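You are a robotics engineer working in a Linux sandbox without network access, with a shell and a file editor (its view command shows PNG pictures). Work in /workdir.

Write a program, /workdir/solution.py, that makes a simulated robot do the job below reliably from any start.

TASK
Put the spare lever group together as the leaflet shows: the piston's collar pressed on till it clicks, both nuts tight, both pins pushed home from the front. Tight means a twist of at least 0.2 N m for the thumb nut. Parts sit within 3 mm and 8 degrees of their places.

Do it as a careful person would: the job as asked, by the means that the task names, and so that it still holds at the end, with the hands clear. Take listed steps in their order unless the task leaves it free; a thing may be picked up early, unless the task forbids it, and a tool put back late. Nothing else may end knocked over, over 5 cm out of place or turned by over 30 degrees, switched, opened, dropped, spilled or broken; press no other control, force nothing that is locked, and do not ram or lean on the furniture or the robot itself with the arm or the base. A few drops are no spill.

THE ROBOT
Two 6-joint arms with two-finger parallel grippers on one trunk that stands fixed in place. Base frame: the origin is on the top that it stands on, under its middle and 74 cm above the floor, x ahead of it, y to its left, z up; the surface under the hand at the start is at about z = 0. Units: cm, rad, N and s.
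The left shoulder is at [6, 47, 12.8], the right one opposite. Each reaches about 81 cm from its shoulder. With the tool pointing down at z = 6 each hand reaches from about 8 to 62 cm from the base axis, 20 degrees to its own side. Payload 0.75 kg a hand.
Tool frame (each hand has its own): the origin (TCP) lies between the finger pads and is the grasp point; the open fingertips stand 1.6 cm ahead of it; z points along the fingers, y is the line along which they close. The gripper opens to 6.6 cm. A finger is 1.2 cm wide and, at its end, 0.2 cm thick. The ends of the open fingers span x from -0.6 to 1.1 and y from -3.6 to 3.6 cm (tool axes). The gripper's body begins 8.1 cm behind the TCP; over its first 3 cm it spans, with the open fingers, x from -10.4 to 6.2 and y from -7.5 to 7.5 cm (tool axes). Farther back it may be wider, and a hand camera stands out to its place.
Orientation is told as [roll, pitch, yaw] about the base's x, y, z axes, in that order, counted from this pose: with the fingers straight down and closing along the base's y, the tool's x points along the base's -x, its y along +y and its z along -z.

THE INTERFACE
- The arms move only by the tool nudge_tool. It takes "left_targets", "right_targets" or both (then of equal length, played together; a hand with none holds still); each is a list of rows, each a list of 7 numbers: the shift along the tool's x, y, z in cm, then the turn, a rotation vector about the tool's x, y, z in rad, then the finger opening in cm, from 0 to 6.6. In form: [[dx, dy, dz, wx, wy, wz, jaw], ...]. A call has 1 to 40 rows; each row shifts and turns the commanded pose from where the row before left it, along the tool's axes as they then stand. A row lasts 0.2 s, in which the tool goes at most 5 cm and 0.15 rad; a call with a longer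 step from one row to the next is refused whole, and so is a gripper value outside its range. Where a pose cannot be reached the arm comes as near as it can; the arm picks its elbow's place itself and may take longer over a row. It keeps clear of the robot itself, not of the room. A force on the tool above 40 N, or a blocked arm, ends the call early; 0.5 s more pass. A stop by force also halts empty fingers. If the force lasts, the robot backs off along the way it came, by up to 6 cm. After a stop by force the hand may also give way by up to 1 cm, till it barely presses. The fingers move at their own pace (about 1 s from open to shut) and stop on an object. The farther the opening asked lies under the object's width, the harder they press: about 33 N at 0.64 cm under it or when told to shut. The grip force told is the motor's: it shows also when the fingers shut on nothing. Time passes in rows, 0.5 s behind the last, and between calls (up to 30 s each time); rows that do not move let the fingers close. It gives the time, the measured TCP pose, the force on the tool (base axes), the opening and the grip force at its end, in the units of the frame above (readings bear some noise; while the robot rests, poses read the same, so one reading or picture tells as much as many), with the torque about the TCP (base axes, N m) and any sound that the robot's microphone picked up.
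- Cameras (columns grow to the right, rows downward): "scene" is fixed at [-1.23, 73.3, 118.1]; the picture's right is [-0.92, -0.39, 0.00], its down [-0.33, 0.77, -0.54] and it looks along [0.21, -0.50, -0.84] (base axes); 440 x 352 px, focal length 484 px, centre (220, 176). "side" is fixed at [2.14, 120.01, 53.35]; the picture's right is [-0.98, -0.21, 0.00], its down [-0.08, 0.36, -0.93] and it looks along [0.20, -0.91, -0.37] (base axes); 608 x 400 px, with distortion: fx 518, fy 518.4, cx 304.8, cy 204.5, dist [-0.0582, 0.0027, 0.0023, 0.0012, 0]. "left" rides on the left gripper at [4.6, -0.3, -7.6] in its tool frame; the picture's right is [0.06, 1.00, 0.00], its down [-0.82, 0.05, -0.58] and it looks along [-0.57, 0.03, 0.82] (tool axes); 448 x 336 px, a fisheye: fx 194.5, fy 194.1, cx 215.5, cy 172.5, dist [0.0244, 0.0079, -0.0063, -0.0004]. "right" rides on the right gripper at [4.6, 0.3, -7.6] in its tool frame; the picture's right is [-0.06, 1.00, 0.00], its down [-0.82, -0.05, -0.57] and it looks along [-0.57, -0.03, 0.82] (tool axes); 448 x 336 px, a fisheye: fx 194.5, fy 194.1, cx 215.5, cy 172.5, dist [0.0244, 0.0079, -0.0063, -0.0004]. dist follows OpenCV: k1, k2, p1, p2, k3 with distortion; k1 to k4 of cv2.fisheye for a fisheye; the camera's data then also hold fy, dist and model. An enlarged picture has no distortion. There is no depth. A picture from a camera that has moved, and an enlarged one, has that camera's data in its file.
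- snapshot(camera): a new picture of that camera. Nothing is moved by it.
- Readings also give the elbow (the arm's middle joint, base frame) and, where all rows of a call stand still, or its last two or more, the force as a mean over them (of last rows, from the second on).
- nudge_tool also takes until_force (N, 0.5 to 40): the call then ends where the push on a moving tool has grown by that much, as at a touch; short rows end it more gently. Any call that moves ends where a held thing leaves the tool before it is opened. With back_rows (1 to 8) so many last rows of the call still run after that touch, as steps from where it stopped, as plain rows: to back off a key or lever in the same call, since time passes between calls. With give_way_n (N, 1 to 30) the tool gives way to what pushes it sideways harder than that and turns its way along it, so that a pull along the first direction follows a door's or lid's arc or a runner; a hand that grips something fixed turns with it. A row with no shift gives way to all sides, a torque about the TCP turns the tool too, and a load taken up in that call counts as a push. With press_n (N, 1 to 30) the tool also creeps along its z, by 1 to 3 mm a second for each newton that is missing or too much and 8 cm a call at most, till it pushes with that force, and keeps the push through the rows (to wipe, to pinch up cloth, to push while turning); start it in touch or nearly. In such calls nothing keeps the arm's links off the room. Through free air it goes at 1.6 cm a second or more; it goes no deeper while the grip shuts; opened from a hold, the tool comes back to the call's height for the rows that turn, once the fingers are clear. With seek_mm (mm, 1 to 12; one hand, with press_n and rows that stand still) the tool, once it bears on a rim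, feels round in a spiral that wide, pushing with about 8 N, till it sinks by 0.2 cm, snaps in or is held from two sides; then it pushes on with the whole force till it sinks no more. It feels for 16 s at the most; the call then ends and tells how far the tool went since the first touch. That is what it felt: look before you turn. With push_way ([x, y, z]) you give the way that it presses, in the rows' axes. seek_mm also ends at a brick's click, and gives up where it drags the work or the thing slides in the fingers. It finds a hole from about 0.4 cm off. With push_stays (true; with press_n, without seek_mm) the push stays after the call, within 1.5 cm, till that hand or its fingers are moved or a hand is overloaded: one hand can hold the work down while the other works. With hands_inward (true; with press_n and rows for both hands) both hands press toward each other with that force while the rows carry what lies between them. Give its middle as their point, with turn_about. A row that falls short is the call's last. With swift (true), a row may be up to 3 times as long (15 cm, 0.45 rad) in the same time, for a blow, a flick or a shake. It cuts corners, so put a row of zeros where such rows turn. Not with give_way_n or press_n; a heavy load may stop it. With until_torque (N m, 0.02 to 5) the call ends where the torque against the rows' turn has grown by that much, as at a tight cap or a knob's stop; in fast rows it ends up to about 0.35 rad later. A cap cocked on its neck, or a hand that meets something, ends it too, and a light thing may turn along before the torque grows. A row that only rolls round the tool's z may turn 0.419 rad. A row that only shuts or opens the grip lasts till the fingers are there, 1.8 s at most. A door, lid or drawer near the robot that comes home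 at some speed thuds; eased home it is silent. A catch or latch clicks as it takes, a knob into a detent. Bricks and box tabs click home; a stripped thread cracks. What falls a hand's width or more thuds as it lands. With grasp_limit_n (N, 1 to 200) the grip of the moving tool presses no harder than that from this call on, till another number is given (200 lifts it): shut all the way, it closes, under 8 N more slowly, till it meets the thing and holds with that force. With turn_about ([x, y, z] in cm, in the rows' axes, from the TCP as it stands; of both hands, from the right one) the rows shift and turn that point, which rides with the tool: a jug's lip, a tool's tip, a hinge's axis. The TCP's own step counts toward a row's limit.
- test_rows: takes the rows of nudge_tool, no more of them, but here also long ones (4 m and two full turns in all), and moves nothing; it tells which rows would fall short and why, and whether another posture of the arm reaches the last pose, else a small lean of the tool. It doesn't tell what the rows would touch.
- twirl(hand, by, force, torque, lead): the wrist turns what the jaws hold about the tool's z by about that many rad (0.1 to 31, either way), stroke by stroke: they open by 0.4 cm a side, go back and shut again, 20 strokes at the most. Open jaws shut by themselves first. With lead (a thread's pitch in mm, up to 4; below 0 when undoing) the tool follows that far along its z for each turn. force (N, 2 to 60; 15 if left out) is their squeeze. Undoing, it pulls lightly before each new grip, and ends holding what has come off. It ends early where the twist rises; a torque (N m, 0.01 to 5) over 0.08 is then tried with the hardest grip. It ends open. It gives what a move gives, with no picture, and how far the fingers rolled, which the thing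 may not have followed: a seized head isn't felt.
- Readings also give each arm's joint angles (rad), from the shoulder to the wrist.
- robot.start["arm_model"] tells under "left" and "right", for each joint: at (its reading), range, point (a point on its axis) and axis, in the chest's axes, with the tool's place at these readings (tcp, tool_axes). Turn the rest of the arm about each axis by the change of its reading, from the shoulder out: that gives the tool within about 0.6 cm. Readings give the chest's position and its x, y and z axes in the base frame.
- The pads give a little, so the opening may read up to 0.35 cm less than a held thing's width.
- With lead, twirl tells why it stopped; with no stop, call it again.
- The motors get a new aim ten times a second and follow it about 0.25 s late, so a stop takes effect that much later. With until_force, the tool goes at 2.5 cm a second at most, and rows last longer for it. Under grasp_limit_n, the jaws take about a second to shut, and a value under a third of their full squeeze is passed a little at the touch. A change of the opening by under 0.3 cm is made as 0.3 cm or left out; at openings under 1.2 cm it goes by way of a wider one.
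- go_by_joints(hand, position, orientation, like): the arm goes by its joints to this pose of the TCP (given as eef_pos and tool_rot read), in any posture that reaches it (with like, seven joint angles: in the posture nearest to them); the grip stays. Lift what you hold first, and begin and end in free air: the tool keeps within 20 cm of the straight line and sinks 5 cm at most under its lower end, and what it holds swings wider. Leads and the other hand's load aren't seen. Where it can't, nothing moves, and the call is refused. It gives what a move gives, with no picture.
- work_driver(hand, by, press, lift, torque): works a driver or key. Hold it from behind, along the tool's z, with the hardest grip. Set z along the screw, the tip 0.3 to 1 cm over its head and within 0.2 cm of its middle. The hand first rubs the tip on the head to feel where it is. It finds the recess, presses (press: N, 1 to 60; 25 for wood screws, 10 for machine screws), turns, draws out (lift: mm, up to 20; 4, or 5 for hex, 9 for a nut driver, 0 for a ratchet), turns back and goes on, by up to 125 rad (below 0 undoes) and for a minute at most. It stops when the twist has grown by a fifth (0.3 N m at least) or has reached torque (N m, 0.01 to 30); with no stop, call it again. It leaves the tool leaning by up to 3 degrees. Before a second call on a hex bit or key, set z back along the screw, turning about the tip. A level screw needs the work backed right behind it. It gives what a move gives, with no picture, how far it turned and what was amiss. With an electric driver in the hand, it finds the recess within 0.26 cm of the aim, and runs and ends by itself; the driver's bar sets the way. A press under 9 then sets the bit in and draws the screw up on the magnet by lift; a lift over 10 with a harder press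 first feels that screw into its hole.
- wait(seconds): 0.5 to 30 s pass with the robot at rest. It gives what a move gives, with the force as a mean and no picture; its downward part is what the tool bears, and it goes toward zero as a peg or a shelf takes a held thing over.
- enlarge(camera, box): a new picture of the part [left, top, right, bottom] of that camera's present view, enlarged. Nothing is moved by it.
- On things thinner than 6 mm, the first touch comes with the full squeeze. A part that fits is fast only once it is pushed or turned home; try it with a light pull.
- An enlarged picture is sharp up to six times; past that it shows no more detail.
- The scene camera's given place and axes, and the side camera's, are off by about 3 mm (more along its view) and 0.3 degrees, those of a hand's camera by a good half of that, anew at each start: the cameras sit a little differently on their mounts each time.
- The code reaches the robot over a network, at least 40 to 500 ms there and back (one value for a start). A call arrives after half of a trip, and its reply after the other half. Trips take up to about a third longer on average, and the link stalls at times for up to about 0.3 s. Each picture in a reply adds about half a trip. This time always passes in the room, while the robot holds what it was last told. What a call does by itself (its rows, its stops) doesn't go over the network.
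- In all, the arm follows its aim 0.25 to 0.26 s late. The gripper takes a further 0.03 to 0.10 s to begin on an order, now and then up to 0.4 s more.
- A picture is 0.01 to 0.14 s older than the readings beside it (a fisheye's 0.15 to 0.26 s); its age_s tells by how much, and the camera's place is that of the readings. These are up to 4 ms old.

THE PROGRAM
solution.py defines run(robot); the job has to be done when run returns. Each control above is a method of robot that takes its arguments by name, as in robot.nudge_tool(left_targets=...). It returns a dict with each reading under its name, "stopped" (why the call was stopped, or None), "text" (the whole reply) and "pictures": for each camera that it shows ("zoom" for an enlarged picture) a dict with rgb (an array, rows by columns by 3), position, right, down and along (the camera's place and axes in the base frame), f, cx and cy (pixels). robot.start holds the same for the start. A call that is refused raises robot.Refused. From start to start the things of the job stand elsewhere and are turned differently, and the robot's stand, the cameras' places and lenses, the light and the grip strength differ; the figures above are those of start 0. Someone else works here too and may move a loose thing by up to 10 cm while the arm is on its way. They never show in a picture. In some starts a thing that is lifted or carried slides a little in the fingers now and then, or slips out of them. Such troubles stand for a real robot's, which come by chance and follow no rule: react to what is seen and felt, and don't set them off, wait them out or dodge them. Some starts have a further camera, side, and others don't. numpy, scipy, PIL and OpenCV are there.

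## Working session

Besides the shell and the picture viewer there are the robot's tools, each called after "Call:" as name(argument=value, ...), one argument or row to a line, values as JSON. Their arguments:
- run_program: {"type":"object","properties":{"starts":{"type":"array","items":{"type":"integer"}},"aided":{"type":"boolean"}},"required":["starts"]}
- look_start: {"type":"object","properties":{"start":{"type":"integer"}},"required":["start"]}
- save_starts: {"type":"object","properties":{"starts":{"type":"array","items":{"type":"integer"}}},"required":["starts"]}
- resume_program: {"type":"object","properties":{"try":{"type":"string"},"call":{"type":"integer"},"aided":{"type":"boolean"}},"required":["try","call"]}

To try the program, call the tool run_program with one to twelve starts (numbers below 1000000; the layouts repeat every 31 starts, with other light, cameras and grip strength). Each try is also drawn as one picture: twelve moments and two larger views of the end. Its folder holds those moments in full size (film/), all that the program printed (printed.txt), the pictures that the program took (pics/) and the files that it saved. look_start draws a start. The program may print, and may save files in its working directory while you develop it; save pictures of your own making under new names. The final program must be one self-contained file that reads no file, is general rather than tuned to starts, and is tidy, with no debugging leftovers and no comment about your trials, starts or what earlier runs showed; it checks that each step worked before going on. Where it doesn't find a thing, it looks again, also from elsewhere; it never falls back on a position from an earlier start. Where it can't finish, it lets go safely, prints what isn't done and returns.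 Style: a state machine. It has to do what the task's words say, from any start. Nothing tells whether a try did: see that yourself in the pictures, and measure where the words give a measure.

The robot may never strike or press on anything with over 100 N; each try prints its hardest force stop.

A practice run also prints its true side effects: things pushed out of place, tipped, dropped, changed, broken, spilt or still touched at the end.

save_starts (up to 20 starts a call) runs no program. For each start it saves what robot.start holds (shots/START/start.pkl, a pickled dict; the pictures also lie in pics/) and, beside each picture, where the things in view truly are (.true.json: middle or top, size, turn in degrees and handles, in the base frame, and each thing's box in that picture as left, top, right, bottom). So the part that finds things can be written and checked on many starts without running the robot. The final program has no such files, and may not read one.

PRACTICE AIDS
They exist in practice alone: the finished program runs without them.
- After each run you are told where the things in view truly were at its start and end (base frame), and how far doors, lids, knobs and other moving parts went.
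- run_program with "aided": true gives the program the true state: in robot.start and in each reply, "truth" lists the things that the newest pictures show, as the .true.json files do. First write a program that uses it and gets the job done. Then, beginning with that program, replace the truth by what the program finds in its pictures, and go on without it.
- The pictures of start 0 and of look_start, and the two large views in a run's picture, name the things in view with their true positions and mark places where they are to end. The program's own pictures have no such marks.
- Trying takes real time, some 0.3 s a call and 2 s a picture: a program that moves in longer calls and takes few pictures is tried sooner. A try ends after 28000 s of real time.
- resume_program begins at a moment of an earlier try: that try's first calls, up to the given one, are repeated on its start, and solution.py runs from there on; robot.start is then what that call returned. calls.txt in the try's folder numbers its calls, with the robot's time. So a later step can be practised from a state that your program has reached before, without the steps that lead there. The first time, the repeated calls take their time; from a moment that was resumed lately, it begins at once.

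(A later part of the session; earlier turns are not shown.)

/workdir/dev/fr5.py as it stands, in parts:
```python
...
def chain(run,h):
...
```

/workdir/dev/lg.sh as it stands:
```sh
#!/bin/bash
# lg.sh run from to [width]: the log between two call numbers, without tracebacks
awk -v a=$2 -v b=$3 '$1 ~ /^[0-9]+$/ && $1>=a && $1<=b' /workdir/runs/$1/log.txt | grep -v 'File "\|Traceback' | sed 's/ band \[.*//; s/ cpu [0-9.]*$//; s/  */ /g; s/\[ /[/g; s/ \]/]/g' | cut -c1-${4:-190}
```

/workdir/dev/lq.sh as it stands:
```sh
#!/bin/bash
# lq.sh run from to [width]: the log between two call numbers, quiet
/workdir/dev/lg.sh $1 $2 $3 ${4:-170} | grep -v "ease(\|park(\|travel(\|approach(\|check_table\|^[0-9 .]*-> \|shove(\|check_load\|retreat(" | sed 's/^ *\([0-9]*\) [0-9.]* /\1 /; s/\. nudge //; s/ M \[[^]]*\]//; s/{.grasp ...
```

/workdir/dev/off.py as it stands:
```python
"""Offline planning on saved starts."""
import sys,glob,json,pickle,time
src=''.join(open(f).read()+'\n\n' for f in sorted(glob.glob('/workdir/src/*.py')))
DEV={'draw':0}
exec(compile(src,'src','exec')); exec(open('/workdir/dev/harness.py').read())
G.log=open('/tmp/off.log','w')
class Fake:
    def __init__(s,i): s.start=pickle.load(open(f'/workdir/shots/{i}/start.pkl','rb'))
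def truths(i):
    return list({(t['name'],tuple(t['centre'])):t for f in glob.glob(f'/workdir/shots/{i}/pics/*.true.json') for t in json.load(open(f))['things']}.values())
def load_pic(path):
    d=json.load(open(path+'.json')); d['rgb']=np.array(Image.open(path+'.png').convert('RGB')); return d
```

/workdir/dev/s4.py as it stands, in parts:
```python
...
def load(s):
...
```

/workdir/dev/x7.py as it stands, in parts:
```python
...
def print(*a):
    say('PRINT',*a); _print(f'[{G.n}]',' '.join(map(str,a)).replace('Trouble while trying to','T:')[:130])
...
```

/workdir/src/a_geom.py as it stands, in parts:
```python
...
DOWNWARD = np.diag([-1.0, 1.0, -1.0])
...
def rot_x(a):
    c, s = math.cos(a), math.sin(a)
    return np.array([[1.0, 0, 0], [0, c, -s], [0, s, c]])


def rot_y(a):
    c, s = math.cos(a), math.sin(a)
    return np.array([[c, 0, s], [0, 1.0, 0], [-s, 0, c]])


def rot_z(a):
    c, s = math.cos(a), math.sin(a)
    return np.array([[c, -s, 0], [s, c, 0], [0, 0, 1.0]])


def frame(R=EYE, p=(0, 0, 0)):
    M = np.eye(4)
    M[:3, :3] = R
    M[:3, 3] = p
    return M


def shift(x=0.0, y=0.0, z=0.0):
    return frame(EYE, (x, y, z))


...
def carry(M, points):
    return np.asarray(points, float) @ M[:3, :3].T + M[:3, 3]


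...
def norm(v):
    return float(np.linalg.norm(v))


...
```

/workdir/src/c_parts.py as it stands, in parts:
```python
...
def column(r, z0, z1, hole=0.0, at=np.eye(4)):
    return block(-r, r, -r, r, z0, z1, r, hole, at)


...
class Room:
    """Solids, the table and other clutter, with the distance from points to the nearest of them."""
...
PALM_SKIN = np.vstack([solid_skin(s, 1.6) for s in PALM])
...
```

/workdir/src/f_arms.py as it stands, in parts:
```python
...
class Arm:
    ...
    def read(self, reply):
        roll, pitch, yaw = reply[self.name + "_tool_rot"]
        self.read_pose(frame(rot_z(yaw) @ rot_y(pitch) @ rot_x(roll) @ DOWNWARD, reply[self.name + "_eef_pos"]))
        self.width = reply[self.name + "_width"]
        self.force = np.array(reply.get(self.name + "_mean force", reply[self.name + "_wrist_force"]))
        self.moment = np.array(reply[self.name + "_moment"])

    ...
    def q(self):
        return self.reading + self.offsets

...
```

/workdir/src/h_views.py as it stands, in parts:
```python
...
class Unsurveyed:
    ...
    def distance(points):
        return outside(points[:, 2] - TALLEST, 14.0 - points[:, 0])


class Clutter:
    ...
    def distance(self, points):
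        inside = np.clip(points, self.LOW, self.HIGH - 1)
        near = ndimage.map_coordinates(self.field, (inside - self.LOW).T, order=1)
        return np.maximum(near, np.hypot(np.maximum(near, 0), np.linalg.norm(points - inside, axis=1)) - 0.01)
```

```bash
cd /workdir; dev/lq.sh 045_start3 800 880 200 | head -150
```

```text
800 r 4 pos [27.77 -35.19 4.38] F [-2.7 -4.5 0.2] w 2.81 0.1 
801 r 4 pos [28.55 -35.2 4.42] F [-4.7 -4.4 0.1] w 2.81 0.1 
801 settled across 0.03 along 0.00 turn 0.2
802 r 1 pos [28.56 -35.19 4.44] F [0.2 0.8 -0.3] w 2.81 0.1 
803 r 1 g200 pos [28.56 -35.18 4.44] F [0.8 0.4 0.7] w 1.25 32.9 
803 draw_out(right,_)
804 r 3 pos [28.02 -35.11 4.46] F [0.3 -1.1 0.1] w 1.25 33.3 
805 r 3 pos [27.48 -35.08 4.47] F [0.8 0.3 0.1] w 1.25 32.7 
806 r 4 pos [26.7 -35.06 4.43] F [4.4 5.2 0.] w 1.25 32.6 
807 r 4 pos [26. -35.1 4.35] F [4.1 5.6 -0.1] w 1.25 33.3 
808 r 3 pos [25.42 -34.88 4.35] F [1.1 -0.2 0.1] w 1.25 32.7 
809 see pin OK score 0.55 n 135 chi 2.0 off [-0.03 -0.08 -0.1] [-1.6 0.2 -0.4] sd 0.13 err [-0.63 0.13 -0.04] tilt 90.8/91 yaw -34.5/-93.0
809 see parts board OK score 0.79 n 348 chi 1.5 off [-0.03 -0.1 0.01] [-0.1 0.1 0.2] sd 0.48 err [-0.55 0.1 0.] tilt 0.2/0 yaw -93.8/-93.0
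810 r 7 pos [25.42 -35.01 8.56] F [1.9 -0.1 -5.2] w 1.25 32.7 
811 see pin OK score 0.66 n 270 chi 0.9 off [-0.01 0. -0.06] [0.8 -0.1 0.1] sd 0.08 err [-0.61 0.15 0.09] tilt 90.6/90 yaw -33.6/-92.0
811 PLAN right cost 2.24 grip 0.39 home
811 STATE fit | push a pin home | real 1045
811 bring(right,_,_)
812 r 33 pos [42.67 -1.25 20.] F [-4.8 -12.4 -2.] w 1.25 33.4 
814 r 2 pos [42.91 -0.49 19.22] F [-0.1 2.1 2.9] w 1.25 32.6 
815 see pin OK score 0.65 n 115 chi 0.3 off [0.01 -0.01 0.02] [-0.4 -0. 0.2] sd 0.07 err [-0.23 -0.09 0.06] tilt 89.9/91 yaw -29.9/-178.0
815 see lever OK score 0.77 n 450 chi 1.9 off [-0.03 0.05 -0.04] [-0.2 -0.4 0.4] sd 0.14 err [-0.37 0.09 0.04] tilt 0.5/0 yaw -179.7/-179.0
816 r 6 pos [42.84 -0.42 16.06] F [1.5 2.3 3.4] w 1.25 33.5 
816 settled across 0.06 along 0.05 turn 0.2
817 see pin OK score 0.73 n 107 chi 0.0 off [0. -0. 0.] [0. 0. -0.] sd 0.08 err [-0.23 -0.04 -0.03] tilt 89.5/91 yaw -30.3/-178.0
817 see lever OK score 0.73 n 500 chi 1.0 off [-0.02 0.01 -0.03] [0. -0.1 0.1] sd 0.04 err [-0.38 0.1 0.04] tilt 0.4/0 yaw -179.8/-179.0
818 r 2 pos [42.95 -0.68 16.05] F [-0.3 0.2 -0.1] w 1.25 33.1 
819 r 2 pos [42.94 -0.81 16.12] F [-3.5 -9.9 -2.2] w 1.25 33.2 
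820 r 2 pos [42.95 -0.8 16.14] F [-2.4 -7.6 -1.2] w 1.25 33.5 
821 r 2 pos [42.95 -0.8 16.15] F [-3.4 -7.1 -1.5] w 1.25 33.1 
822 r 2 pos [42.96 -0.79 16.17] F [-2.4 -8.3 -0.5] w 1.25 33.2 
822 settled across 0.05 along 0.01 turn 1.0
823 r 4 pos [42.67 -1.22 15.08] F [5.6 19.5 -2.2] w 1.25 33.3 
824 r 6 pos [42.87 -0.62 16.22] F [-4.3 -12.8 -0.4] w 1.25 33.3 
825 see pin OK score 0.60 n 107 chi 0.7 off [0.01 -0.01 0.05] [-1. -0.1 0.6] sd 0.13 err [-0.14 -0.05 -0.13] tilt 90.6/91 yaw -29.5/-179.0
825 see lever OK score 0.71 n 509 chi 0.4 off [-0.03 -0.04 0.02] [0.1 -0.1 0.1] sd 0.11 err [-0.34 0.09 0.04] tilt 0.4/0 yaw -179.9/-179.0
826 r 2 pos [42.95 -0.82 16.34] F [-1.7 -2.7 1.4] w 1.25 32.6 
827 r 2 pos [42.84 -0.84 16.17] F [-0.5 -0.9 0.4] w 1.25 33.1 
827 settled across 0.06 along 0.00 turn 0.2
828 r 4 pos [42.68 -1.14 15.21] F [6.8 21.4 -2.] w 1.25 32.7 
829 r 4 pos [42.92 -0.73 16.08] F [-5.2 -11.9 -1.5] w 1.25 33.0 
830 see pin OK score 0.64 n 107 chi 0.1 off [-0.01 0. 0.] [-0.4 0.1 -0.2] sd 0.14 err [-0.13 -0.04 -0.06] tilt 89.7/91 yaw -30.0/-177.0
830 see lever OK score 0.71 n 516 chi 0.2 off [0. -0. 0.01] [-0. -0.1 0.] sd 0.11 err [-0.33 0.09 0.04] tilt 0.4/0 yaw -179.9/-179.0
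831 r 2 pos [42.93 -0.77 16.14] F [3. 6.6 1.1] w 1.25 33.2 
831 settled across 0.05 along 0.07 turn 0.4
832 r 6 pos [42.73 -1.15 15.33] F [5. 20.3 -2.2] w 1.23 33.4 
833 r 4 pos [43.01 -0.69 16.22] F [-3.6 -13.5 -1.] w 1.23 33.4 
834 see pin OK score 0.69 n 106 chi 0.3 off [0. 0. 0.04] [-1.1 0.1 -0.2] sd 0.14 err [-0.25 -0.12 -0.02] tilt 89.9/90 yaw -29.2/-179.0
834 see lever OK score 0.72 n 520 chi 0.2 off [0. -0.02 -0.03] [-0. -0. -0.] sd 0.11 err [-0.35 0.07 0.04] tilt 0.4/0 yaw -179.9/-179.0
835 r 2 pos [42.94 -0.83 16.22] F [-3.7 -10.4 -0.6] w 1.23 32.7 
835 settled across 0.04 along 0.05 turn 0.2
836 r 4 pos [42.67 -1.16 15.18] F [6.1 22. -1.] w 1.25 33.1 
837 r 4 pos [42.91 -0.8 16.23] F [-4.4 -13.1 -0.8] w 1.25 33.4 
838 see pin OK score 0.66 n 111 chi 0.4 off [-0. -0.02 0.08] [-0.8 0. 0.1] sd 0.14 err [-0.21 -0.11 -0.1] tilt 90.4/89 yaw -29.7/-180.0
838 see lever OK score 0.72 n 530 chi 0.4 off [0.01 0.02 0.02] [0.1 0. 0.] sd 0.11 err [-0.34 0.1 0.04] tilt 0.4/0 yaw -180.0/-179.0
839 r 2 pos [42.89 -0.89 16.14] F [-4.2 -12. -0.8] w 1.25 32.6 
839 settled across 0.07 along -0.03 turn 0.2
840 r 4 pos [42.73 -1.17 15.3] F [7.6 21.4 -0.5] w 1.25 32.7 
841 r 4 pos [42.9 -0.65 16.18] F [-4.2 -13. -0.3] w 1.25 33.4 
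841 PRINT Trouble while trying to push a pin home: the pin does not go in
841 STATE recover | push a pin home | real 1076
842 r 3 pos [42.89 -0.63 16.18] F [-4.9 -12.2 -0.6] w 1.25 33.5 
842 withdraw(right,_)
843 r 6 pos [42.83 -0.13 18.52] F [0.2 -1.6 -3.7] w 1.25 32.7 
843 STATE fit | push a pin home | real 1078
843 bring(right,_,_)
845 r 2 pos [42.9 -0.48 18.88] F [6. 14.9 -0.2] w 1.25 32.7 
846 see pin OK score 0.69 n 113 chi 0.0 off [0. -0. 0.] [-0.1 -0. 0.2] sd 0.14 err [-0.15 -0.09 -0.13] tilt 89.6/90 yaw -30.2/-178.0
846 see lever OK score 0.77 n 463 chi 0.8 off [-0. 0.02 -0.03] [-0.1 -0.1 -0.1] sd 0.15 err [-0.38 0.1 0.04] tilt 0.4/0 yaw -179.9/-179.0
847 r 4 pos [42.86 -0.52 16.45] F [0.1 2.7 2.9] w 1.25 32.6 
847 settled across 0.19 along -0.01 turn 0.3
848 see pin OK score 0.79 n 115 chi 0.3 off [-0.01 0.01 -0.03] [0.2 0.1 -0.3] sd 0.09 err [-0.19 -0.11 -0.12] tilt 89.8/90 yaw -30.2/-179.0
848 see lever OK score 0.73 n 515 chi 0.6 off [-0.01 -0.02 0.03] [0. 0. 0.] sd 0.04 err [-0.36 0.1 0.04] tilt 0.4/0 yaw -179.9/-179.0
849 r 2 pos [42.87 -0.8 15.95] F [5.6 14.9 0.3] w 1.25 33.2 
850 r 2 pos [42.87 -0.85 16.17] F [5.9 15.7 -0.3] w 1.25 33.2 
850 settled across 0.02 along -0.01 turn 0.2
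851 r 4 pos [42.92 -1.69 16.24] F [4.9 14.8 -0.8] w 1.25 32.7 
852 r 2 pos [42.91 -1.76 16.22] F [8.5 16.8 -0.7] w 1.25 32.9 
853 r 3 pos [42.93 -2.33 16.23] F [5.6 14.4 -1.4] w 1.25 33.2 
854 r 3 pos [43.05 -3.11 16.22] F [6.7 12.9 -0.9] w 1.25 33.1 
855 r 3 pos [43.08 -3.56 16.19] F [8.6 17. -0.9] w 1.25 33.4 
855 push_on(right,_,0.50,35.00)
856 r 5 pos [43.04 -3.56 16.19] F [10.2 18.9 -3.1] w 1.25 33.0 
857 r 5 pos [43. -3.56 16.2] F [11.1 21.3 -2.9] w 1.25 33.3 
858 r 5 pos [42.96 -3.6 16.22] F [13.6 25.7 -1.8] w 1.25 32.9 
859 r 7 pos [42.98 -3.59 16.39] F [5.2 -3.1 -10.9] w 1.23 33.3 
859 let_go(right,_,_)
860 r 1 pos [42.98 -3.59 16.37] F [3.8 7.4 -0.5] w 1.23 32.4 
861 r 3 g200 pos [42.97 -3.67 16.23] F [2.8 7.5 1.1] w 2.23 0.0 
861 withdraw(right,_)
862 r 7 pos [42.84 -2.68 19.26] F [0.7 -0.2 -4.1] w 2.23 0.1 
862 STATE check | push a pin home | real 1104
863 see lever OK score 0.82 n 539 chi 17.8 off [-0.05 -0.01 0.06] [-0.6 0.1 -0.3] sd 0.06 err [-0.45 0.16 0.04] tilt 0.4/0 yaw -179.6/-178.0
863 see pin OK score 0.69 n 69 chi 4.3 off [0.02 0.1 0.06] [0.4 0.7 -2.6] sd 0.28 err [-0.41 -0.07 -0.03] tilt 88.0/94 yaw -29.1/-169.0
863 CHECKPOINT 17 863
863 STATE fetch | push a pin home | real 1105
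863 take(pin,_)
864 r 1 pos [42.83 -2.69 19.7] F [-0.6 -2.2 -3.4] w 2.73 0.2 
865 r 30 pos [25.54 -40.55 19.44] F [4.1 6.3 1.1] w 2.73 0.1 
867 r 8 pos [25.25 -40.12 8.78] F [1.6 2.5 1.8] w 2.73 0.0 
867 sight(right,parts board)
868 see parts board OK score 0.73 n 321 chi 2.0 off [0.03 0.12 0.12] [-0.1 0. -0.1] sd 0.13 err [-0.62 0.07 -0.] tilt 0.2/0 yaw -93.7/-93.0
868 sight(right,pin)
869 see pin OK score 0.60 n 104 chi 2.8 off [-0.01 -0.04 0.05] [0.9 -0.1 0.2] sd 0.12 err [-0.7 0.05 -0.03] tilt 89.8/91 yaw -93.8/-93.0
870 r 7 pos [25.33 -39.86 5.9] F [0.5 0.9 4.5] w 2.73 0.0 
871 r 3 pos [25.27 -39.99 5.81] F [0.8 1.9 1.9] w 2.73 0.1 
871 settled across 0.10 along 1.44 turn 0.5
871 sight(right,pin)
872 see pin OK score 0.65 n 129 chi 2.3 off [0. -0.04 0.04] [0.8 -0.1 0.4] sd 0.11 err [-0.67 0.03 -0.04] tilt 89.6/91 yaw -93.8/-93.0
873 r 4 pos [25.13 -40.11 5.76] F [0.6 1.5 3.] w 2.73 0.0 
874 r 4 pos [25.01 -40.18 5.8] F [0.5 1.1 1.1] w 2.73 0.0 
875 r 4 pos [25. -40.1 5.75] F [-0.3 0.8 0.2] w 2.73 0.0 
876 r 4 pos [24.98 -40.05 5.72] F [-0.7 -0.1 3.7] w 2.73 0.1 
877 r 4 pos [24.99 -40.06 5.7] F [-2.7 -0.7 3.1] w 2.73 0.0 
877 settled across 1.34 along 0.20 turn 1.1
878 r 4 pos [25.55 -40.27 6.26] F [-3.2 -2.8 -1.2] w 2.73 0.1 
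878 PRINT Trouble while trying to push a pin home: the fingers met something beside the pin
878 STATE recover | push a pin home | real 1115
879 r 3 g200 pos [25.64 -40.19 6.3] F [-1.1 -0.3 -0.9] w 3.53 0.1 
879 withdraw(right,_)
880 r 6 pos [25.31 -40.2 11.19] F [1.3 0. -5.3] w 3.53 0.0 
880 STATE fetch | push a pin home | real 1116
880 take(pin,_)
```

```bash
cd /workdir; cat > dev/fr7.py <<'E'
exec(open('/workdir/dev/fr5.py').read().split("if __name__")[0])
run,h,a,b=sys.argv[1],sys.argv[2],int(sys.argv[3]),int(sys.argv[4])
np.set_printoptions(precision=2,suppress=True,linewidth=200)
D=[d for d in chain(run,h) if a<=d['n']<=b]
for d in D:
    print(d['n'],'q',np.round(d['q'][[1,2,4]],3),'dq',np.degrees(d['dq']),'daim',np.degrees(d['daim']),'q-aim',np.degrees(d['q']-d['aim'])[[0,1,2,4]],'F',np.array(d['F']))
E
python3 dev/fr7.py 045_start3 right 812 859; grep -a "^ *82[1-4] " runs/045_start3/log.txt | cut -c1-260
```

```text
812 q [0.72 0.94 1.45] dq [ 10.2   49.85 -82.51 -31.51  11.12 102.44] daim [  9.45  50.75 -82.94 -32.39  10.43 102.16] q-aim [ 0.06 -1.08  1.14 -0.3 ] F [ -4.8 -12.4  -2. ]
814 q [0.73 0.95 1.41] dq [ 0.    0.69  0.17 -0.17 -2.01  0.8 ] daim [-0.27  1.01  0.63 -0.2  -1.83  0.47] q-aim [ 0.33 -1.35  0.73 -0.63] F [-0.1  2.1  2.9]
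816 q [0.76 1.   1.38] dq [ 0.11  1.49  3.32 -0.69 -1.78  4.3 ] daim [ 0.31  1.32  3.51 -0.68 -1.93  4.54] q-aim [ 0.1  -1.13  0.43 -0.42] F [1.5 2.3 3.4]
818 q [0.76 1.   1.39] dq [-0.23  0.    0.11 -0.23  0.4   0.4 ] daim [-0.36 -0.64 -0.49 -0.13  1.05  0.14] q-aim [ 0.31 -0.43  0.94 -0.99] F [-0.3  0.2 -0.1]
819 q [0.76 1.   1.39] dq [ 0.    0.11 -0.11  0.    0.4  -0.11] daim [ 0.1   0.14 -0.15 -0.08  0.21 -0.22] q-aim [ 0.19 -0.62  1.09 -0.86] F [-3.5 -9.9 -2.2]
820 q [0.76 1.   1.39] dq [0. 0. 0. 0. 0. 0.] daim [-0.01 -0.07  0.06  0.24 -0.14 -0.04] q-aim [ 0.2  -0.57  1.03 -0.76] F [-2.4 -7.6 -1.2]
821 q [0.76 1.   1.39] dq [ 0.    0.   -0.11  0.    0.06  0.  ] daim [-0.01 -0.02 -0.   -0.   -0.05  0.08] q-aim [ 0.21 -0.55  1.05 -0.71] F [-3.4 -7.1 -1.5]
822 q [0.76 1.   1.39] dq [0. 0. 0. 0. 0. 0.] daim [ 0.01 -0.    0.02 -0.06  0.    0.03] q-aim [ 0.2  -0.53  0.95 -0.7 ] F [-2.4 -8.3 -0.5]
823 q [0.73 1.1  1.34] dq [ 0.   -2.01  5.61 -0.57 -3.09  2.01] daim [-0.51 -3.94  6.31 -0.5  -2.77  2.25] q-aim [ 0.71  1.44  0.18 -0.97] F [ 5.6 19.5 -2.2]
824 q [0.75 1.02 1.37] dq [ 0.11  1.26 -4.58  0.57  1.89 -1.72] daim [ 0.7   3.94 -5.69  0.7   1.84 -2.15] q-aim [ 0.09 -1.16  1.29 -0.88] F [ -4.3 -12.8  -0.4]
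826 q [0.76 1.01 1.39] dq [ 0.    0.34 -0.52 -0.52  1.03  0.29] daim [-0.09  0.41 -0.42 -0.68  1.    0.11] q-aim [ 0.15 -1.24  1.19 -0.93] F [-1.7 -2.7  1.4]
827 q [0.76 1.01 1.39] dq [ 0.    0.06  0.    0.52  0.   -0.69] daim [-0.05 -0.66  0.35  0.71 -0.22 -0.53] q-aim [ 0.23 -0.56  0.84 -0.6 ] F [-0.5 -0.9  0.4]
828 q [0.74 1.08 1.36] dq [ 0.11 -0.97  3.9  -1.09 -1.72  1.49] daim [-0.52 -2.81  4.47 -0.69 -1.27  1.88] q-aim [ 0.84  1.35  0.24 -1.15] F [ 6.8 21.4 -2. ]
829 q [0.77 1.   1.4 ] dq [-0.11  1.49 -4.58  1.09  2.01 -1.89] daim [ 0.46  4.   -5.77  0.64  1.88 -2.19] q-aim [ 0.29 -1.19  1.35 -0.92] F [ -5.2 -11.9  -1.5]
831 q [0.77 1.   1.4 ] dq [ 0.    0.    0.   -0.29  0.17  0.63] daim [ 0.14 -0.7   0.56 -0.59  0.28  0.74] q-aim [ 0.17 -0.44  0.79 -1.01] F [3.  6.6 1.1]
832 q [0.74 1.06 1.37] dq [ 0.   -1.2   3.78 -0.4  -1.66  1.2 ] daim [-0.58 -3.02  4.55 -0.03 -1.7   1.3 ] q-aim [ 0.77  1.35  0.04 -1.02] F [ 5.  20.3 -2.2]
833 q [0.78 0.98 1.41] dq [ 0.    1.83 -4.98  0.52  2.29 -2.12] daim [ 0.57  4.03 -5.84  0.63  1.89 -2.19] q-aim [ 0.15 -0.94  1.01 -0.69] F [ -3.6 -13.5  -1. ]
835 q [0.78 0.97 1.42] dq [ 0.    0.17 -0.63  0.4   0.69  0.  ] daim [ 0.    0.51 -0.93  0.14  1.18  0.01] q-aim [ 0.14 -1.29  1.48 -1.14] F [ -3.7 -10.4  -0.6]
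836 q [0.76 1.04 1.39] dq [ 0.23 -1.2   4.53 -0.92 -1.78  1.6 ] daim [-0.52 -3.75  5.39 -0.59 -1.69  1.9 ] q-aim [ 0.82  1.42  0.22 -1.17] F [ 6.1 22.  -1. ]
837 q [0.78 0.96 1.43] dq [-0.11  1.43 -4.81  0.8   2.18 -1.43] daim [ 0.45  4.1  -6.    0.61  1.94 -2.23] q-aim [ 0.27 -1.35  1.59 -0.97] F [ -4.4 -13.1  -0.8]
839 q [0.79 0.94 1.45] dq [-0.11  0.69 -1.03  0.17  1.03 -0.8 ] daim [ 0.16  0.58 -0.91  0.02  1.03 -0.53] q-aim [ 0.12 -1.32  1.54 -1.  ] F [ -4.2 -12.   -0.8]
840 q [0.78 1.01 1.42] dq [ 0.11 -1.2   3.95 -0.69 -1.83  1.55] daim [-0.49 -3.8   5.41 -0.65 -1.75  2.1 ] q-aim [ 0.67  1.38 -0.03 -1.05] F [ 7.6 21.4 -0.5]
841 q [0.81 0.92 1.46] dq [ 0.11  1.89 -5.21  0.4   2.41 -2.01] daim [ 0.68  4.2  -6.18  0.56  1.98 -2.32] q-aim [ 0.06 -0.91  0.94 -0.66] F [ -4.2 -13.   -0.3]
842 q [0.81 0.92 1.46] dq [ 0.    0.11 -0.11  0.    0.    0.  ] daim [0. 0. 0. 0. 0. 0.] q-aim [ 0.07 -0.87  0.86 -0.63] F [ -4.9 -12.2  -0.6]
843 q [0.82 0.82 1.5 ] dq [ 0.34  0.69 -5.5  -0.17  2.29 -3.61] daim [ 0.33 -1.37 -5.37 -0.67  2.32 -3.47] q-aim [ 0.09  1.17  0.89 -0.61] F [ 0.2 -1.6 -3.7]
845 q [0.81 0.83 1.5 ] dq [-0.29 -0.92  0.8   0.4   0.   -0.69] daim [-0.51 -1.35  1.56  0.94 -0.3  -0.96] q-aim [ 0.35  1.74 -0.13 -0.2 ] F [ 6.  14.9 -0.2]
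847 q [0.81 0.91 1.46] dq [ 0.    0.11  4.3  -0.11 -2.29  4.18] daim [ 0.03  2.85  3.8  -0.52 -2.21  4.49] q-aim [ 0.29 -1.06  0.46 -0.41] F [0.1 2.7 2.9]
849 q [0.8  0.94 1.45] dq [-0.06 -0.4   1.6   0.   -0.52  0.92] daim [-0.17 -3.14  2.1   0.1  -0.74  0.85] q-aim [ 0.33  1.67  0.02 -0.19] F [ 5.6 14.9  0.3]
850 q [0.79 0.95 1.45] dq [ 0.   -0.4   0.52 -0.23 -0.17  0.  ] daim [ 0.14 -0.24  0.18 -0.28 -0.11 -0.08] q-aim [ 0.2   1.49  0.34 -0.31] F [ 5.9 15.7 -0.3]
851 q [0.75 1.02 1.42] dq [-0.4  -2.29  3.9  -0.06 -1.32  1.49] daim [-0.56 -2.41  4.33  0.1  -1.27  1.64] q-aim [ 0.34  1.63 -0.14 -0.32] F [ 4.9 14.8 -0.8]
852 q [0.75 1.03 1.42] dq [-0.11 -0.29  0.69 -0.23 -0.29  0.11] daim [ 0.12  0.04  0.14 -0.26  0.49 -0.19] q-aim [ 0.21  1.33  0.3  -1.05] F [ 8.5 16.8 -0.7]
853 q [0.73 1.07 1.41] dq [-0.23 -1.2   2.12 -0.17 -0.63  0.8 ] daim [-0.35 -1.49  2.7  -0.11 -1.25  1.11] q-aim [ 0.34  1.55 -0.01 -0.43] F [ 5.6 14.4 -1.4]
854 q [0.7  1.11 1.39] dq [-0.4  -1.49  2.81 -0.11 -0.69  1.09] daim [-0.3  -1.32  2.41  0.27 -0.67  0.88] q-aim [ 0.19  1.36  0.24 -0.53] F [ 6.7 12.9 -0.9]
855 q [0.68 1.15 1.38] dq [-0.29 -1.15  1.89  0.   -0.8   0.4 ] daim [-0.2  -1.13  2.12 -0.37 -0.6   0.71] q-aim [ 0.13  1.45 -0.07 -0.64] F [ 8.6 17.  -0.9]
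856 q [0.68 1.16 1.37] dq [ 0.11 -0.4   0.8  -0.29 -0.57  0.29] daim [-0.11 -0.51  0.91 -0.07 -0.28  0.31] q-aim [ 0.29  1.58 -0.19 -0.92] F [10.2 18.9 -3.1]
857 q [0.67 1.17 1.36] dq [ 0.   -0.29  0.57 -0.23 -0.4   0.11] daim [-0.11 -0.5   0.9  -0.07 -0.28  0.3 ] q-aim [ 0.42  1.73 -0.47 -1.13] F [11.1 21.3 -2.9]
858 q [0.66 1.19 1.35] dq [ 0.   -0.52  1.03 -0.29 -0.69  0.4 ] daim [-0.11 -0.5   0.88 -0.07 -0.27  0.3 ] q-aim [ 0.57  1.69 -0.28 -1.56] F [13.6 25.7 -1.8]
859 q [0.66 1.17 1.36] dq [-0.23  0.   -1.2   1.38  0.4  -0.11] daim [ 0.31  1.41 -2.52  0.2   0.78 -0.85] q-aim [ 0.06  0.38  0.95 -1.83] F [  5.2  -3.1 -10.9]
 821 1436.3   . nudge r 2  pos [42.95 -0.8  16.15] F [-3.4 -7.1 -1.5] M [0.06 0.04 0.13] w 1.25 33.1  
 822 1437.5   . nudge r 2  pos [42.96 -0.79 16.17] F [-2.4 -8.3 -0.5] M [0.08 0.05 0.13] w 1.25 33.2  
 822 1437.5     settled across 0.05 along 0.01 turn 1.0 band [0.12 0.67 0.44 0.16 0.21 0.2 ]
 822 1437.5   ease(right,_,1.20,_)
 823 1439.0    . nudge r 4  pos [42.67 -1.22 15.08] F [ 5.6 19.5 -2.2] M [-0.08 -0.05 -0.09] w 1.25 33.3  
 823 1439.0    -> 0.49
 824 1441.0   . nudge r 6  pos [42.87 -0.62 16.22] F [ -4.3 -12.8  -0.4] M [ 0.09 -0.02  0.16] w 1.25 33.3  
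```

```bash
cd /workdir; python3 dev/fr7.py 045_start3 right 865 880; python3 - <<'E'
import pickle
C=pickle.load(open('/workdir/runs/045_start3/calls.pkl','rb'))
for n,name,k,r in C:
    if n in (799,801,870,874,877,878) and name=='nudge_tool': print(n,r['text'][:900],'\n')
E
ls runs/045_start3 | grep -v "^v" | head -40; ls runs/045_start3/v08[67]*
```

```text
865 q [-0.49  2.29  1.55] dq [ -15.18  -67.09   72.42   28.48    7.1  -125.99] daim [ -13.92  -66.22   73.52   29.      7.95 -124.99] q-aim [-1.2   0.08 -0.4  -1.39] F [4.1 6.3 1.1]
867 q [-0.33  2.6   1.19] dq [  4.98   9.34  17.42  -7.28 -20.97  23.38] daim [  5.19  10.6   17.23  -7.28 -21.72  23.65] q-aim [-1.36 -1.28 -0.18 -0.71] F [1.6 2.5 1.8]
870 q [-0.24  2.65  1.07] dq [ 0.11  5.16  2.81 -3.04 -6.7   6.53] daim [  0.17   8.2    4.21  -4.18 -10.29   9.92] q-aim [-1.41 -4.26 -1.55  2.79] F [0.5 0.9 4.5]
871 q [-0.24  2.65  1.07] dq [ 0.    0.11  0.17  0.   -0.11  0.06] daim [-0.14  1.41  0.72 -0.32 -1.72  1.26] q-aim [-1.34 -5.59 -2.08  4.47] F [0.8 1.9 1.9]
873 q [-0.24  2.65  1.07] dq [0.   0.   0.23 0.23 0.11 0.  ] daim [ 0.21  1.09  0.52 -0.59 -1.33  1.44] q-aim [-1.46 -6.7  -2.45  5.99] F [0.6 1.5 3. ]
874 q [-0.25  2.66  1.07] dq [ 0.06 -0.17  0.    0.4   0.29 -0.69] daim [ 0.06  0.94  0.31 -0.58 -1.16  1.14] q-aim [-1.46 -7.9  -2.71  7.41] F [0.5 1.1 1.1]
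875 q [-0.25  2.66  1.07] dq [ 0.   -0.23  0.    0.11 -0.29 -0.29] daim [ 0.01  0.94  0.21 -0.72 -1.17  1.37] q-aim [-1.45 -8.91 -2.87  8.26] F [-0.3  0.8  0.2]
876 q [-0.25  2.66  1.07] dq [ 0.    0.    0.    0.06 -0.11  0.23] daim [-0.07  0.96  0.2  -0.74 -0.99  1.4 ] q-aim [-1.45 -9.93 -3.09  9.07] F [-0.7 -0.1  3.7]
877 q [-0.25  2.66  1.06] dq [ 0.    0.    0.    0.   -0.11  0.  ] daim [ 0.17  1.    0.19 -0.82 -0.87  1.38] q-aim [ -1.65 -10.94  -3.21   9.83] F [-2.7 -0.7  3.1]
878 q [-0.26  2.64  1.07] dq [-1.89 -0.8  -0.74 -0.17  0.34 -2.75] daim [-2.13 -1.8  -0.96  0.09  0.6  -3.49] q-aim [-1.28 -9.94 -3.03  9.66] F [-3.2 -2.8 -1.2]
879 q [-0.26  2.64  1.07] dq [ 0.    0.    0.   -0.23 -0.11  0.  ] daim [0. 0. 0. 0. 0. 0.] q-aim [-1.36 -9.93 -3.16  9.55] F [-1.1 -0.3 -0.9]
880 q [-0.43  2.57  1.24] dq [ 1.03 -9.8  -4.3   4.24  9.91 -8.59] daim [  1.03 -13.46  -2.43   7.08  10.76 -11.15] q-aim [-1.3  -6.2  -4.98  8.73] F [ 1.3  0.  -5.3]
calls.pkl
calls.txt
ck_00.pkl
ck_01.pkl
ck_02.pkl
ck_03.pkl
ck_04.pkl
ck_05.pkl
ck_06.pkl
ck_07.pkl
ck_08.pkl
ck_09.pkl
ck_10.pkl
ck_11.pkl
ck_12.pkl
ck_13.pkl
ck_14.pkl
ck_15.pkl
ck_16.pkl
ck_17.pkl
film
film.png
log.txt
pics
printed.txt
solution.py
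runs/045_start3/v0863.jpg
runs/045_start3/v0868.jpg
runs/045_start3/v0869.jpg
runs/045_start3/v0872.jpgTraceback (most recent call last):
  File "<stdin>", line 4, in <module>
KeyError: 'text'
```

```bash
cd /workdir; grep -a -A3 "^ *\(870\|874\)\b" runs/045_start3/calls.txt | cut -c1-600 | head -20; python3 - <<'E'
import pickle
C=pickle.load(open('/workdir/runs/045_start3/calls.pkl','rb'))
for n,name,k,r in C:
    if n in (799,801,867,870,874,877,878) and name=='nudge_tool': print(n,{a:b for a,b in r.items() if a.startswith('right') and 'force' not in a and 'moment' not in a},[a for a in r if not a.startswith(('left','right'))],'\n')
E
sed -n 1,60p dev/harness.py
```

```text
870 1505.7 s nudge_tool
871 1506.8 s nudge_tool
872 1507.0 s enlarge
873 1508.5 s nudge_tool
874 1509.9 s nudge_tool
875 1511.2 s nudge_tool
876 1512.6 s nudge_tool
877 1513.9 s nudge_tool
799 {'right_eef_pos': [26.91, -35.24, 4.35], 'right_tool_rot': [0.509, 0.337, -3.028], 'right_width': 2.81, 'right_joint angles': [0.976, -0.035, 0.0, 2.438, -0.663, 1.063, -1.766], 'right_elbow': [8.81, -42.88, 43.0], "right joints allow a turn about the tool's z of": [4.712, -1.222]} ['stopped', 't', 'chest position', 'chest axes', 'truth'] 

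801 {'right_eef_pos': [28.55, -35.2, 4.42], 'right_tool_rot': [0.534, 0.319, -3.038], 'right_width': 2.81, 'right_joint angles': [0.925, 0.014, 0.0, 2.379, -0.667, 1.082, -1.81], 'right_elbow': [9.81, -41.88, 42.68], "right joints allow a turn about the tool's z of": [4.887, -1.222]} ['stopped', 't', 'chest position', 'chest axes', 'truth'] 

867 {'right_eef_pos': [25.25, -40.12, 8.78], 'right_tool_rot': [0.572, 0.45, -2.941], 'right_width': 2.73, 'right_joint angles': [1.016, -0.333, 0.0, 2.599, -0.759, 1.187, -1.784], 'right_elbow': [3.79, -50.6, 43.11], "right joints allow a turn about the tool's z of": [4.712, -1.222]} ['stopped', 't', 'chest position', 'chest axes', 'truth'] 

870 {'right_eef_pos': [25.33, -39.86, 5.9], 'right_tool_rot': [0.555, 0.459, -2.937], 'right_width': 2.73, 'right_joint angles': [1.018, -0.243, 0.0, 2.648, -0.812, 1.07, -1.67], 'right_elbow': [5.31, -48.21, 43.4], 'right hand out of reach, approached as far as the arm can': "row 4 (row 4: the arm would meet the robot's body; short by 0.4 cm and 0.0 rad)", "right joints allow a turn about the tool's z of": [4.712, -1.396]} ['stopped', 't', 'chest position', 'chest axes', 'truth'] 

874 {'right_eef_pos': [25.01, -40.18, 5.8], 'right_tool_rot': [0.565, 0.443, -2.932], 'right_width': 2.73, 'right_joint angles': [1.019, -0.244, 0.0, 2.655, -0.801, 1.075, -1.681], 'right_elbow': [5.21, -48.3, 43.41], 'right hand out of reach, approached as far as the arm can': "row 3 (row 3: the arm would meet the robot's body; short by 0.4 cm and 0.0 rad)", "right joints allow a turn about the tool's z of": [4.712, -1.396]} ['stopped', 't', 'chest position', 'chest axes', 'truth'] 

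877 {'right_eef_pos': [24.99, -40.06, 5.7], 'right_tool_rot': [0.553, 0.443, -2.935], 'right_width': 2.73, 'right_joint angles': [1.019, -0.248, 0.0, 2.655, -0.798, 1.066, -1.682], 'right_elbow': [5.19, -48.29, 43.29], 'right hand out of reach, approached as far as the arm can': "row 3 (row 3: the arm would meet the robot's body; short by 0.4 cm and 0.0 rad)", "right joints allow a turn about the tool's z of": [4.712, -1.396]} ['stopped', 't', 'chest position', 'chest axes', 'truth'] 

878 {'right_eef_pos': [25.55, -40.27, 6.26], 'right_tool_rot': [0.559, 0.438, -2.928], 'right_width': 2.73, 'right_joint angles': [0.986, -0.262, 0.0, 2.642, -0.801, 1.072, -1.73], 'right_elbow': [4.88, -48.7, 43.29], "right joints allow a turn about the tool's z of": [4.712, -1.222]} ['stopped', 't', 'chest position', 'chest axes', 'truth'] 

import pickle, time, os, sys, traceback, functools, builtins
from PIL import Image
np.set_printoptions(suppress=True,linewidth=200,precision=2)
class G: n=0; log=None; truth={}; t=0; depth=0; cpu=0; pics=0; t0=time.time(); last=None; calls=[]
def say(*a):
    if G.log is None: G.log=open('log.txt','w')
    builtins.print(f'{G.n:4d} {G.t:6.1f}',' '*G.depth,*a,file=G.log,flush=True)
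NAMES={'spare group head':HEAD,'parts board':BOARD,'cylinder liner':LINER,'piston':PISTON,'piston seal':SEAL,'spacer ring':SPACER,'piston collar':COLLAR,'cylinder cover':COVER,'thumb nut':NUT,'hand lever':LEVER,'cross pin':PIN}
CENTRE={HEAD:(4,0,7.9),BOARD:(0,0,2.41),LINER:(0,0,3.2),PISTON:(0,0,6.4),SEAL:(0,0,.4),SPACER:(0,0,.4),COLLAR:(0,0,.8),COVER:(0,0,.5),NUT:(0,0,.8),LEVER:(5.42,0,0),PIN:(0,0,.45)}
def all_truths(robot):
    import glob,json
    T=truth_list(robot.start); c=[t['centre'] for t in T if t['name']=='spare group head']
    for i in range(31):
        S=list({(t['name'],tuple(t['centre'])):t for f in glob.glob(f'/workdir/shots/{i}/pics/*.true.json') for t in json.load(open(f))['things']}.values())
        if c and any(t['centre']==c[0] for t in S): return S
    return T
def truth_list(r):
    t=r.get('truth')
    if isinstance(t,dict): t=t.get('things',[])
    return t or []
def true_pose(t):
    k=NAMES[t['name']]; M=flat(*t['centre'],math.radians(t['yaw']))
    if k is PIN: M=M@ALONG_Y
    return M@shift(*-np.array(CENTRE[k]))
def versus(thing):
    c=carry(thing.world(),CENTRE[thing.kind]); ts=[t for t in truth_list(G.last or {}) if NAMES.get(t['name']) is thing.kind]
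    if not ts: return ''
    t=min(ts,key=lambda t:norm(c-t['centre']))
    return f"err {c-t['centre']} tilt {math.degrees(tilt_of(thing.world())):.1f}/{t['tilt']} yaw {math.degrees(yaw_of(thing.world())):.1f}/{t['yaw']}"
class Tap:
    def __init__(s,robot): s.r=robot; s.start=robot.start; s.Refused=robot.Refused
    def __getattr__(s,name):
        f=getattr(s.r,name)
        def call(**k):
            r=f(**k); G.n+=1; G.t=r.get('t',G.t)
            if truth_list(r): G.last=r
            G.calls.append((G.n,name,k,{a:b for a,b in r.items() if a not in('pictures','text')}))
            if name in('enlarge','snapshot'): return r
            h=k.get('hand') or ('left' if 'left_targets' in k else 'right')
            rows=k.get(h+'_targets',[]); o={a:b for a,b in k.items() if 'targets' not in a}
            extra=[l for l in r['text'].splitlines() if not l.startswith(('t:','left','right','chest','truth'))]
            if h+'_eef_pos' in r: say('.',name[:5],h[0],len(rows),o or '','pos',np.array(r[h+'_eef_pos']),'F',np.array(r[h+'_wrist_force']),'M',np.array(r[h+'_moment']),'w',r[h+'_width'],r[h+'_finger_force'],str(extra)[:400] if extra else '',[(t['centre'][2],t['tilt']) for t in truth_list(r) if t['name'] in DEV.get('watch',())] or '')
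            else: say('.',name,r['text'][:400])
            if name not in ('nudge_tool','wait'): say('   ',{a:b for a,b in r.items() if not a.startswith(('left','right','chest','truth','text','pictures'))})
            return r
        return call
    def __reduce__(s): return (str,('robot',))
def draw(pic,body,pose,blockers,im=None,col=(0,255,255)):
    im=pic.rgb.copy() if im is None else im
    p,t,_=edge_samples(pic,body,pose,blockers,5,1500)
    if len(p):
        uv,n,_=project_edges(pic,pose,p,t); sure=match_edges(pic,uv,n,1.0)[2]
        for (u,v),k in zip(uv,sure): cv2.circle(im,(int(round(u*16)),int(round(v*16))),10,col if k>0.4 else (255,0,255),-1,cv2.LINE_AA,4)
    return im
def short(a):
    if isinstance(a,(Arm,Camera,Kind)): return a.name
    if isinstance(a,View): return a.camera.name
    if isinstance(a,Thing): return a.kind.name
    if isinstance(a,(float,np.floating)): return f'{a:.2f}'
    if isinstance(a,(int,str,bool)): return str(a)
```

```bash
cd /workdir; cat > dev/sb.py <<'E'
exec(open('/workdir/dev/off.py').read())
import glob
seen=0
for f in sorted(glob.glob('/workdir/runs/0[34]*/calls.pkl')):
    last=None
    for n,name,k,r in pickle.load(open(f,'rb')):
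        for h in ('left','right'):
            m=[v for a,v in r.items() if a.startswith(h+' hand out of')]
            if m and 'body' in m[0] and (last is None or n-last>3):
                last=n; sh=np.array([6,47 if h=='left' else -47,12.8]); q=np.array(r[h+'_joint angles'])[[0,1,3,4,5,6]]
                roll,pitch,yaw=r[h+'_tool_rot']; M=frame(rot_z(yaw)@rot_y(pitch)@rot_x(roll)@DOWNWARD,r[h+'_eef_pos'])
                base=shift(*sh[:2]); cols=[column(10.5, 0, 0.9, at=base), column(6.5, 0, 8, at=base), column(5, 8, 18, at=base)]
                P=carry(M,PALM_SKIN); d=[Room([c],table=False).distance(P,30) for c in cols]
                el=np.array(r[h+'_elbow']); t=np.clip((P-sh)@(el-sh)/norm(el-sh)**2,0,1); du=np.linalg.norm(P-sh-np.outer(t,el-sh),axis=1)
                print(f.split('/')[-2],n,h,q.round(2),[round(x.min(),1) for x in d],'upper',du.min().round(1),PALM_SKIN[du.argmin()].round(1),t[du.argmin()].round(2),m[0][-45:])
E
python3 dev/sb.py; cat dev/off.py | head -20; python3 - <<'E'
import pickle
s=pickle.load(open('/workdir/shots/0/start.pkl','rb')); print([k for k in s]); print(s['arm_model']['right'])
E
```

```text
045_start3 870 right [ 1.02 -0.24  2.65 -0.81  1.07 -1.67] [np.float64(5.5), np.float64(2.3), np.float64(3.8)] upper 9.3 [-11.    2.3 -11.3] 0.0 he robot's body; short by 0.4 cm and 0.0 rad)
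045_start3 874 right [ 1.02 -0.24  2.66 -0.8   1.08 -1.68] [np.float64(5.4), np.float64(1.9), np.float64(3.4)] upper 9.0 [-11.    2.3 -11.3] 0.0 he robot's body; short by 0.4 cm and 0.0 rad)
045_start3 886 right [ 1.03 -0.24  2.65 -0.81  1.07 -1.66] [np.float64(5.5), np.float64(2.2), np.float64(3.7)] upper 9.3 [-11.    2.3 -11.3] 0.0 he robot's body; short by 0.4 cm and 0.0 rad)
045_start3 890 right [ 1.02 -0.24  2.66 -0.8   1.06 -1.69] [np.float64(5.3), np.float64(1.8), np.float64(3.3)] upper 8.9 [-11.    2.3 -11.3] 0.0 he robot's body; short by 0.4 cm and 0.0 rad)
045_start3 902 right [ 1.02 -0.25  2.65 -0.81  1.07 -1.67] [np.float64(5.6), np.float64(2.2), np.float64(3.6)] upper 9.2 [-11.    2.3 -11.3] 0.0 he robot's body; short by 0.5 cm and 0.0 rad)
045_start3 906 right [ 1.02 -0.25  2.66 -0.8   1.07 -1.67] [np.float64(5.4), np.float64(2.0), np.float64(3.5)] upper 9.1 [-11.    2.3 -11.3] 0.0 he robot's body; short by 0.4 cm and 0.0 rad)
"""Offline planning on saved starts."""
import sys,glob,json,pickle,time
src=''.join(open(f).read()+'\n\n' for f in sorted(glob.glob('/workdir/src/*.py')))
DEV={'draw':0}
exec(compile(src,'src','exec')); exec(open('/workdir/dev/harness.py').read())
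G.log=open('/tmp/off.log','w')
class Fake:
    def __init__(s,i): s.start=pickle.load(open(f'/workdir/shots/{i}/start.pkl','rb'))
def truths(i):
    return list({(t['name'],tuple(t['centre'])):t for f in glob.glob(f'/workdir/shots/{i}/pics/*.true.json') for t in json.load(open(f))['things']}.values())
def load_pic(path):
    d=json.load(open(path+'.json')); d['rgb']=np.array(Image.open(path+'.png').convert('RGB')); return d
['stopped', 'text', 't', 'left_eef_pos', 'left_tool_rot', 'left_wrist_force', 'left_moment', 'left_width', 'left_finger_force', 'left_joint angles', 'left_elbow', 'right_eef_pos', 'right_tool_rot', 'right_wrist_force', 'right_moment', 'right_width', 'right_finger_force', 'right_joint angles', 'right_elbow', 'chest position', 'chest axes', 'pictures', 'arm_model']
{'at': [0.66026, -0.06021, 0.0, 1.42192, 0.00122, 1.78949, 0.65624], 'range': [[-3.05433, 3.05433], [-1.81514, 1.22173], [0.0, 0.0], [0.03491, 3.10669], [-3.05433, 3.05433], [-1.8326, 2.19911], [-3.05433, 3.05433]], 'point': [[6.0, -47.0, -4.8], [6.0, -47.0, 0.0], [6.0, -47.0, 0.0], [9.27, -44.46, 30.31], [24.72, -32.46, 34.46], [32.45, -26.46, 36.53], [32.36, -26.51, 26.06]], 'axis': [[0.0, 0.0, 1.0], [-0.6133, 0.7898, 0.0], [0.0, 0.0, 0.0], [-0.6133, 0.7898, 0.0], [0.7727, 0.6, 0.2075], [-0.6135, 0.7897, 0.0011], [-0.0083, -0.005, -1.0]], 'slides': [False, False, False, False, False, False, False], 'tcp': [32.29, -26.56, 16.56], 'tool_axes': [[-1.0, -0.0035, 0.0075], [-0.0035, 1.0, -0.005], [-0.0075, -0.005, -1.0]]}
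```

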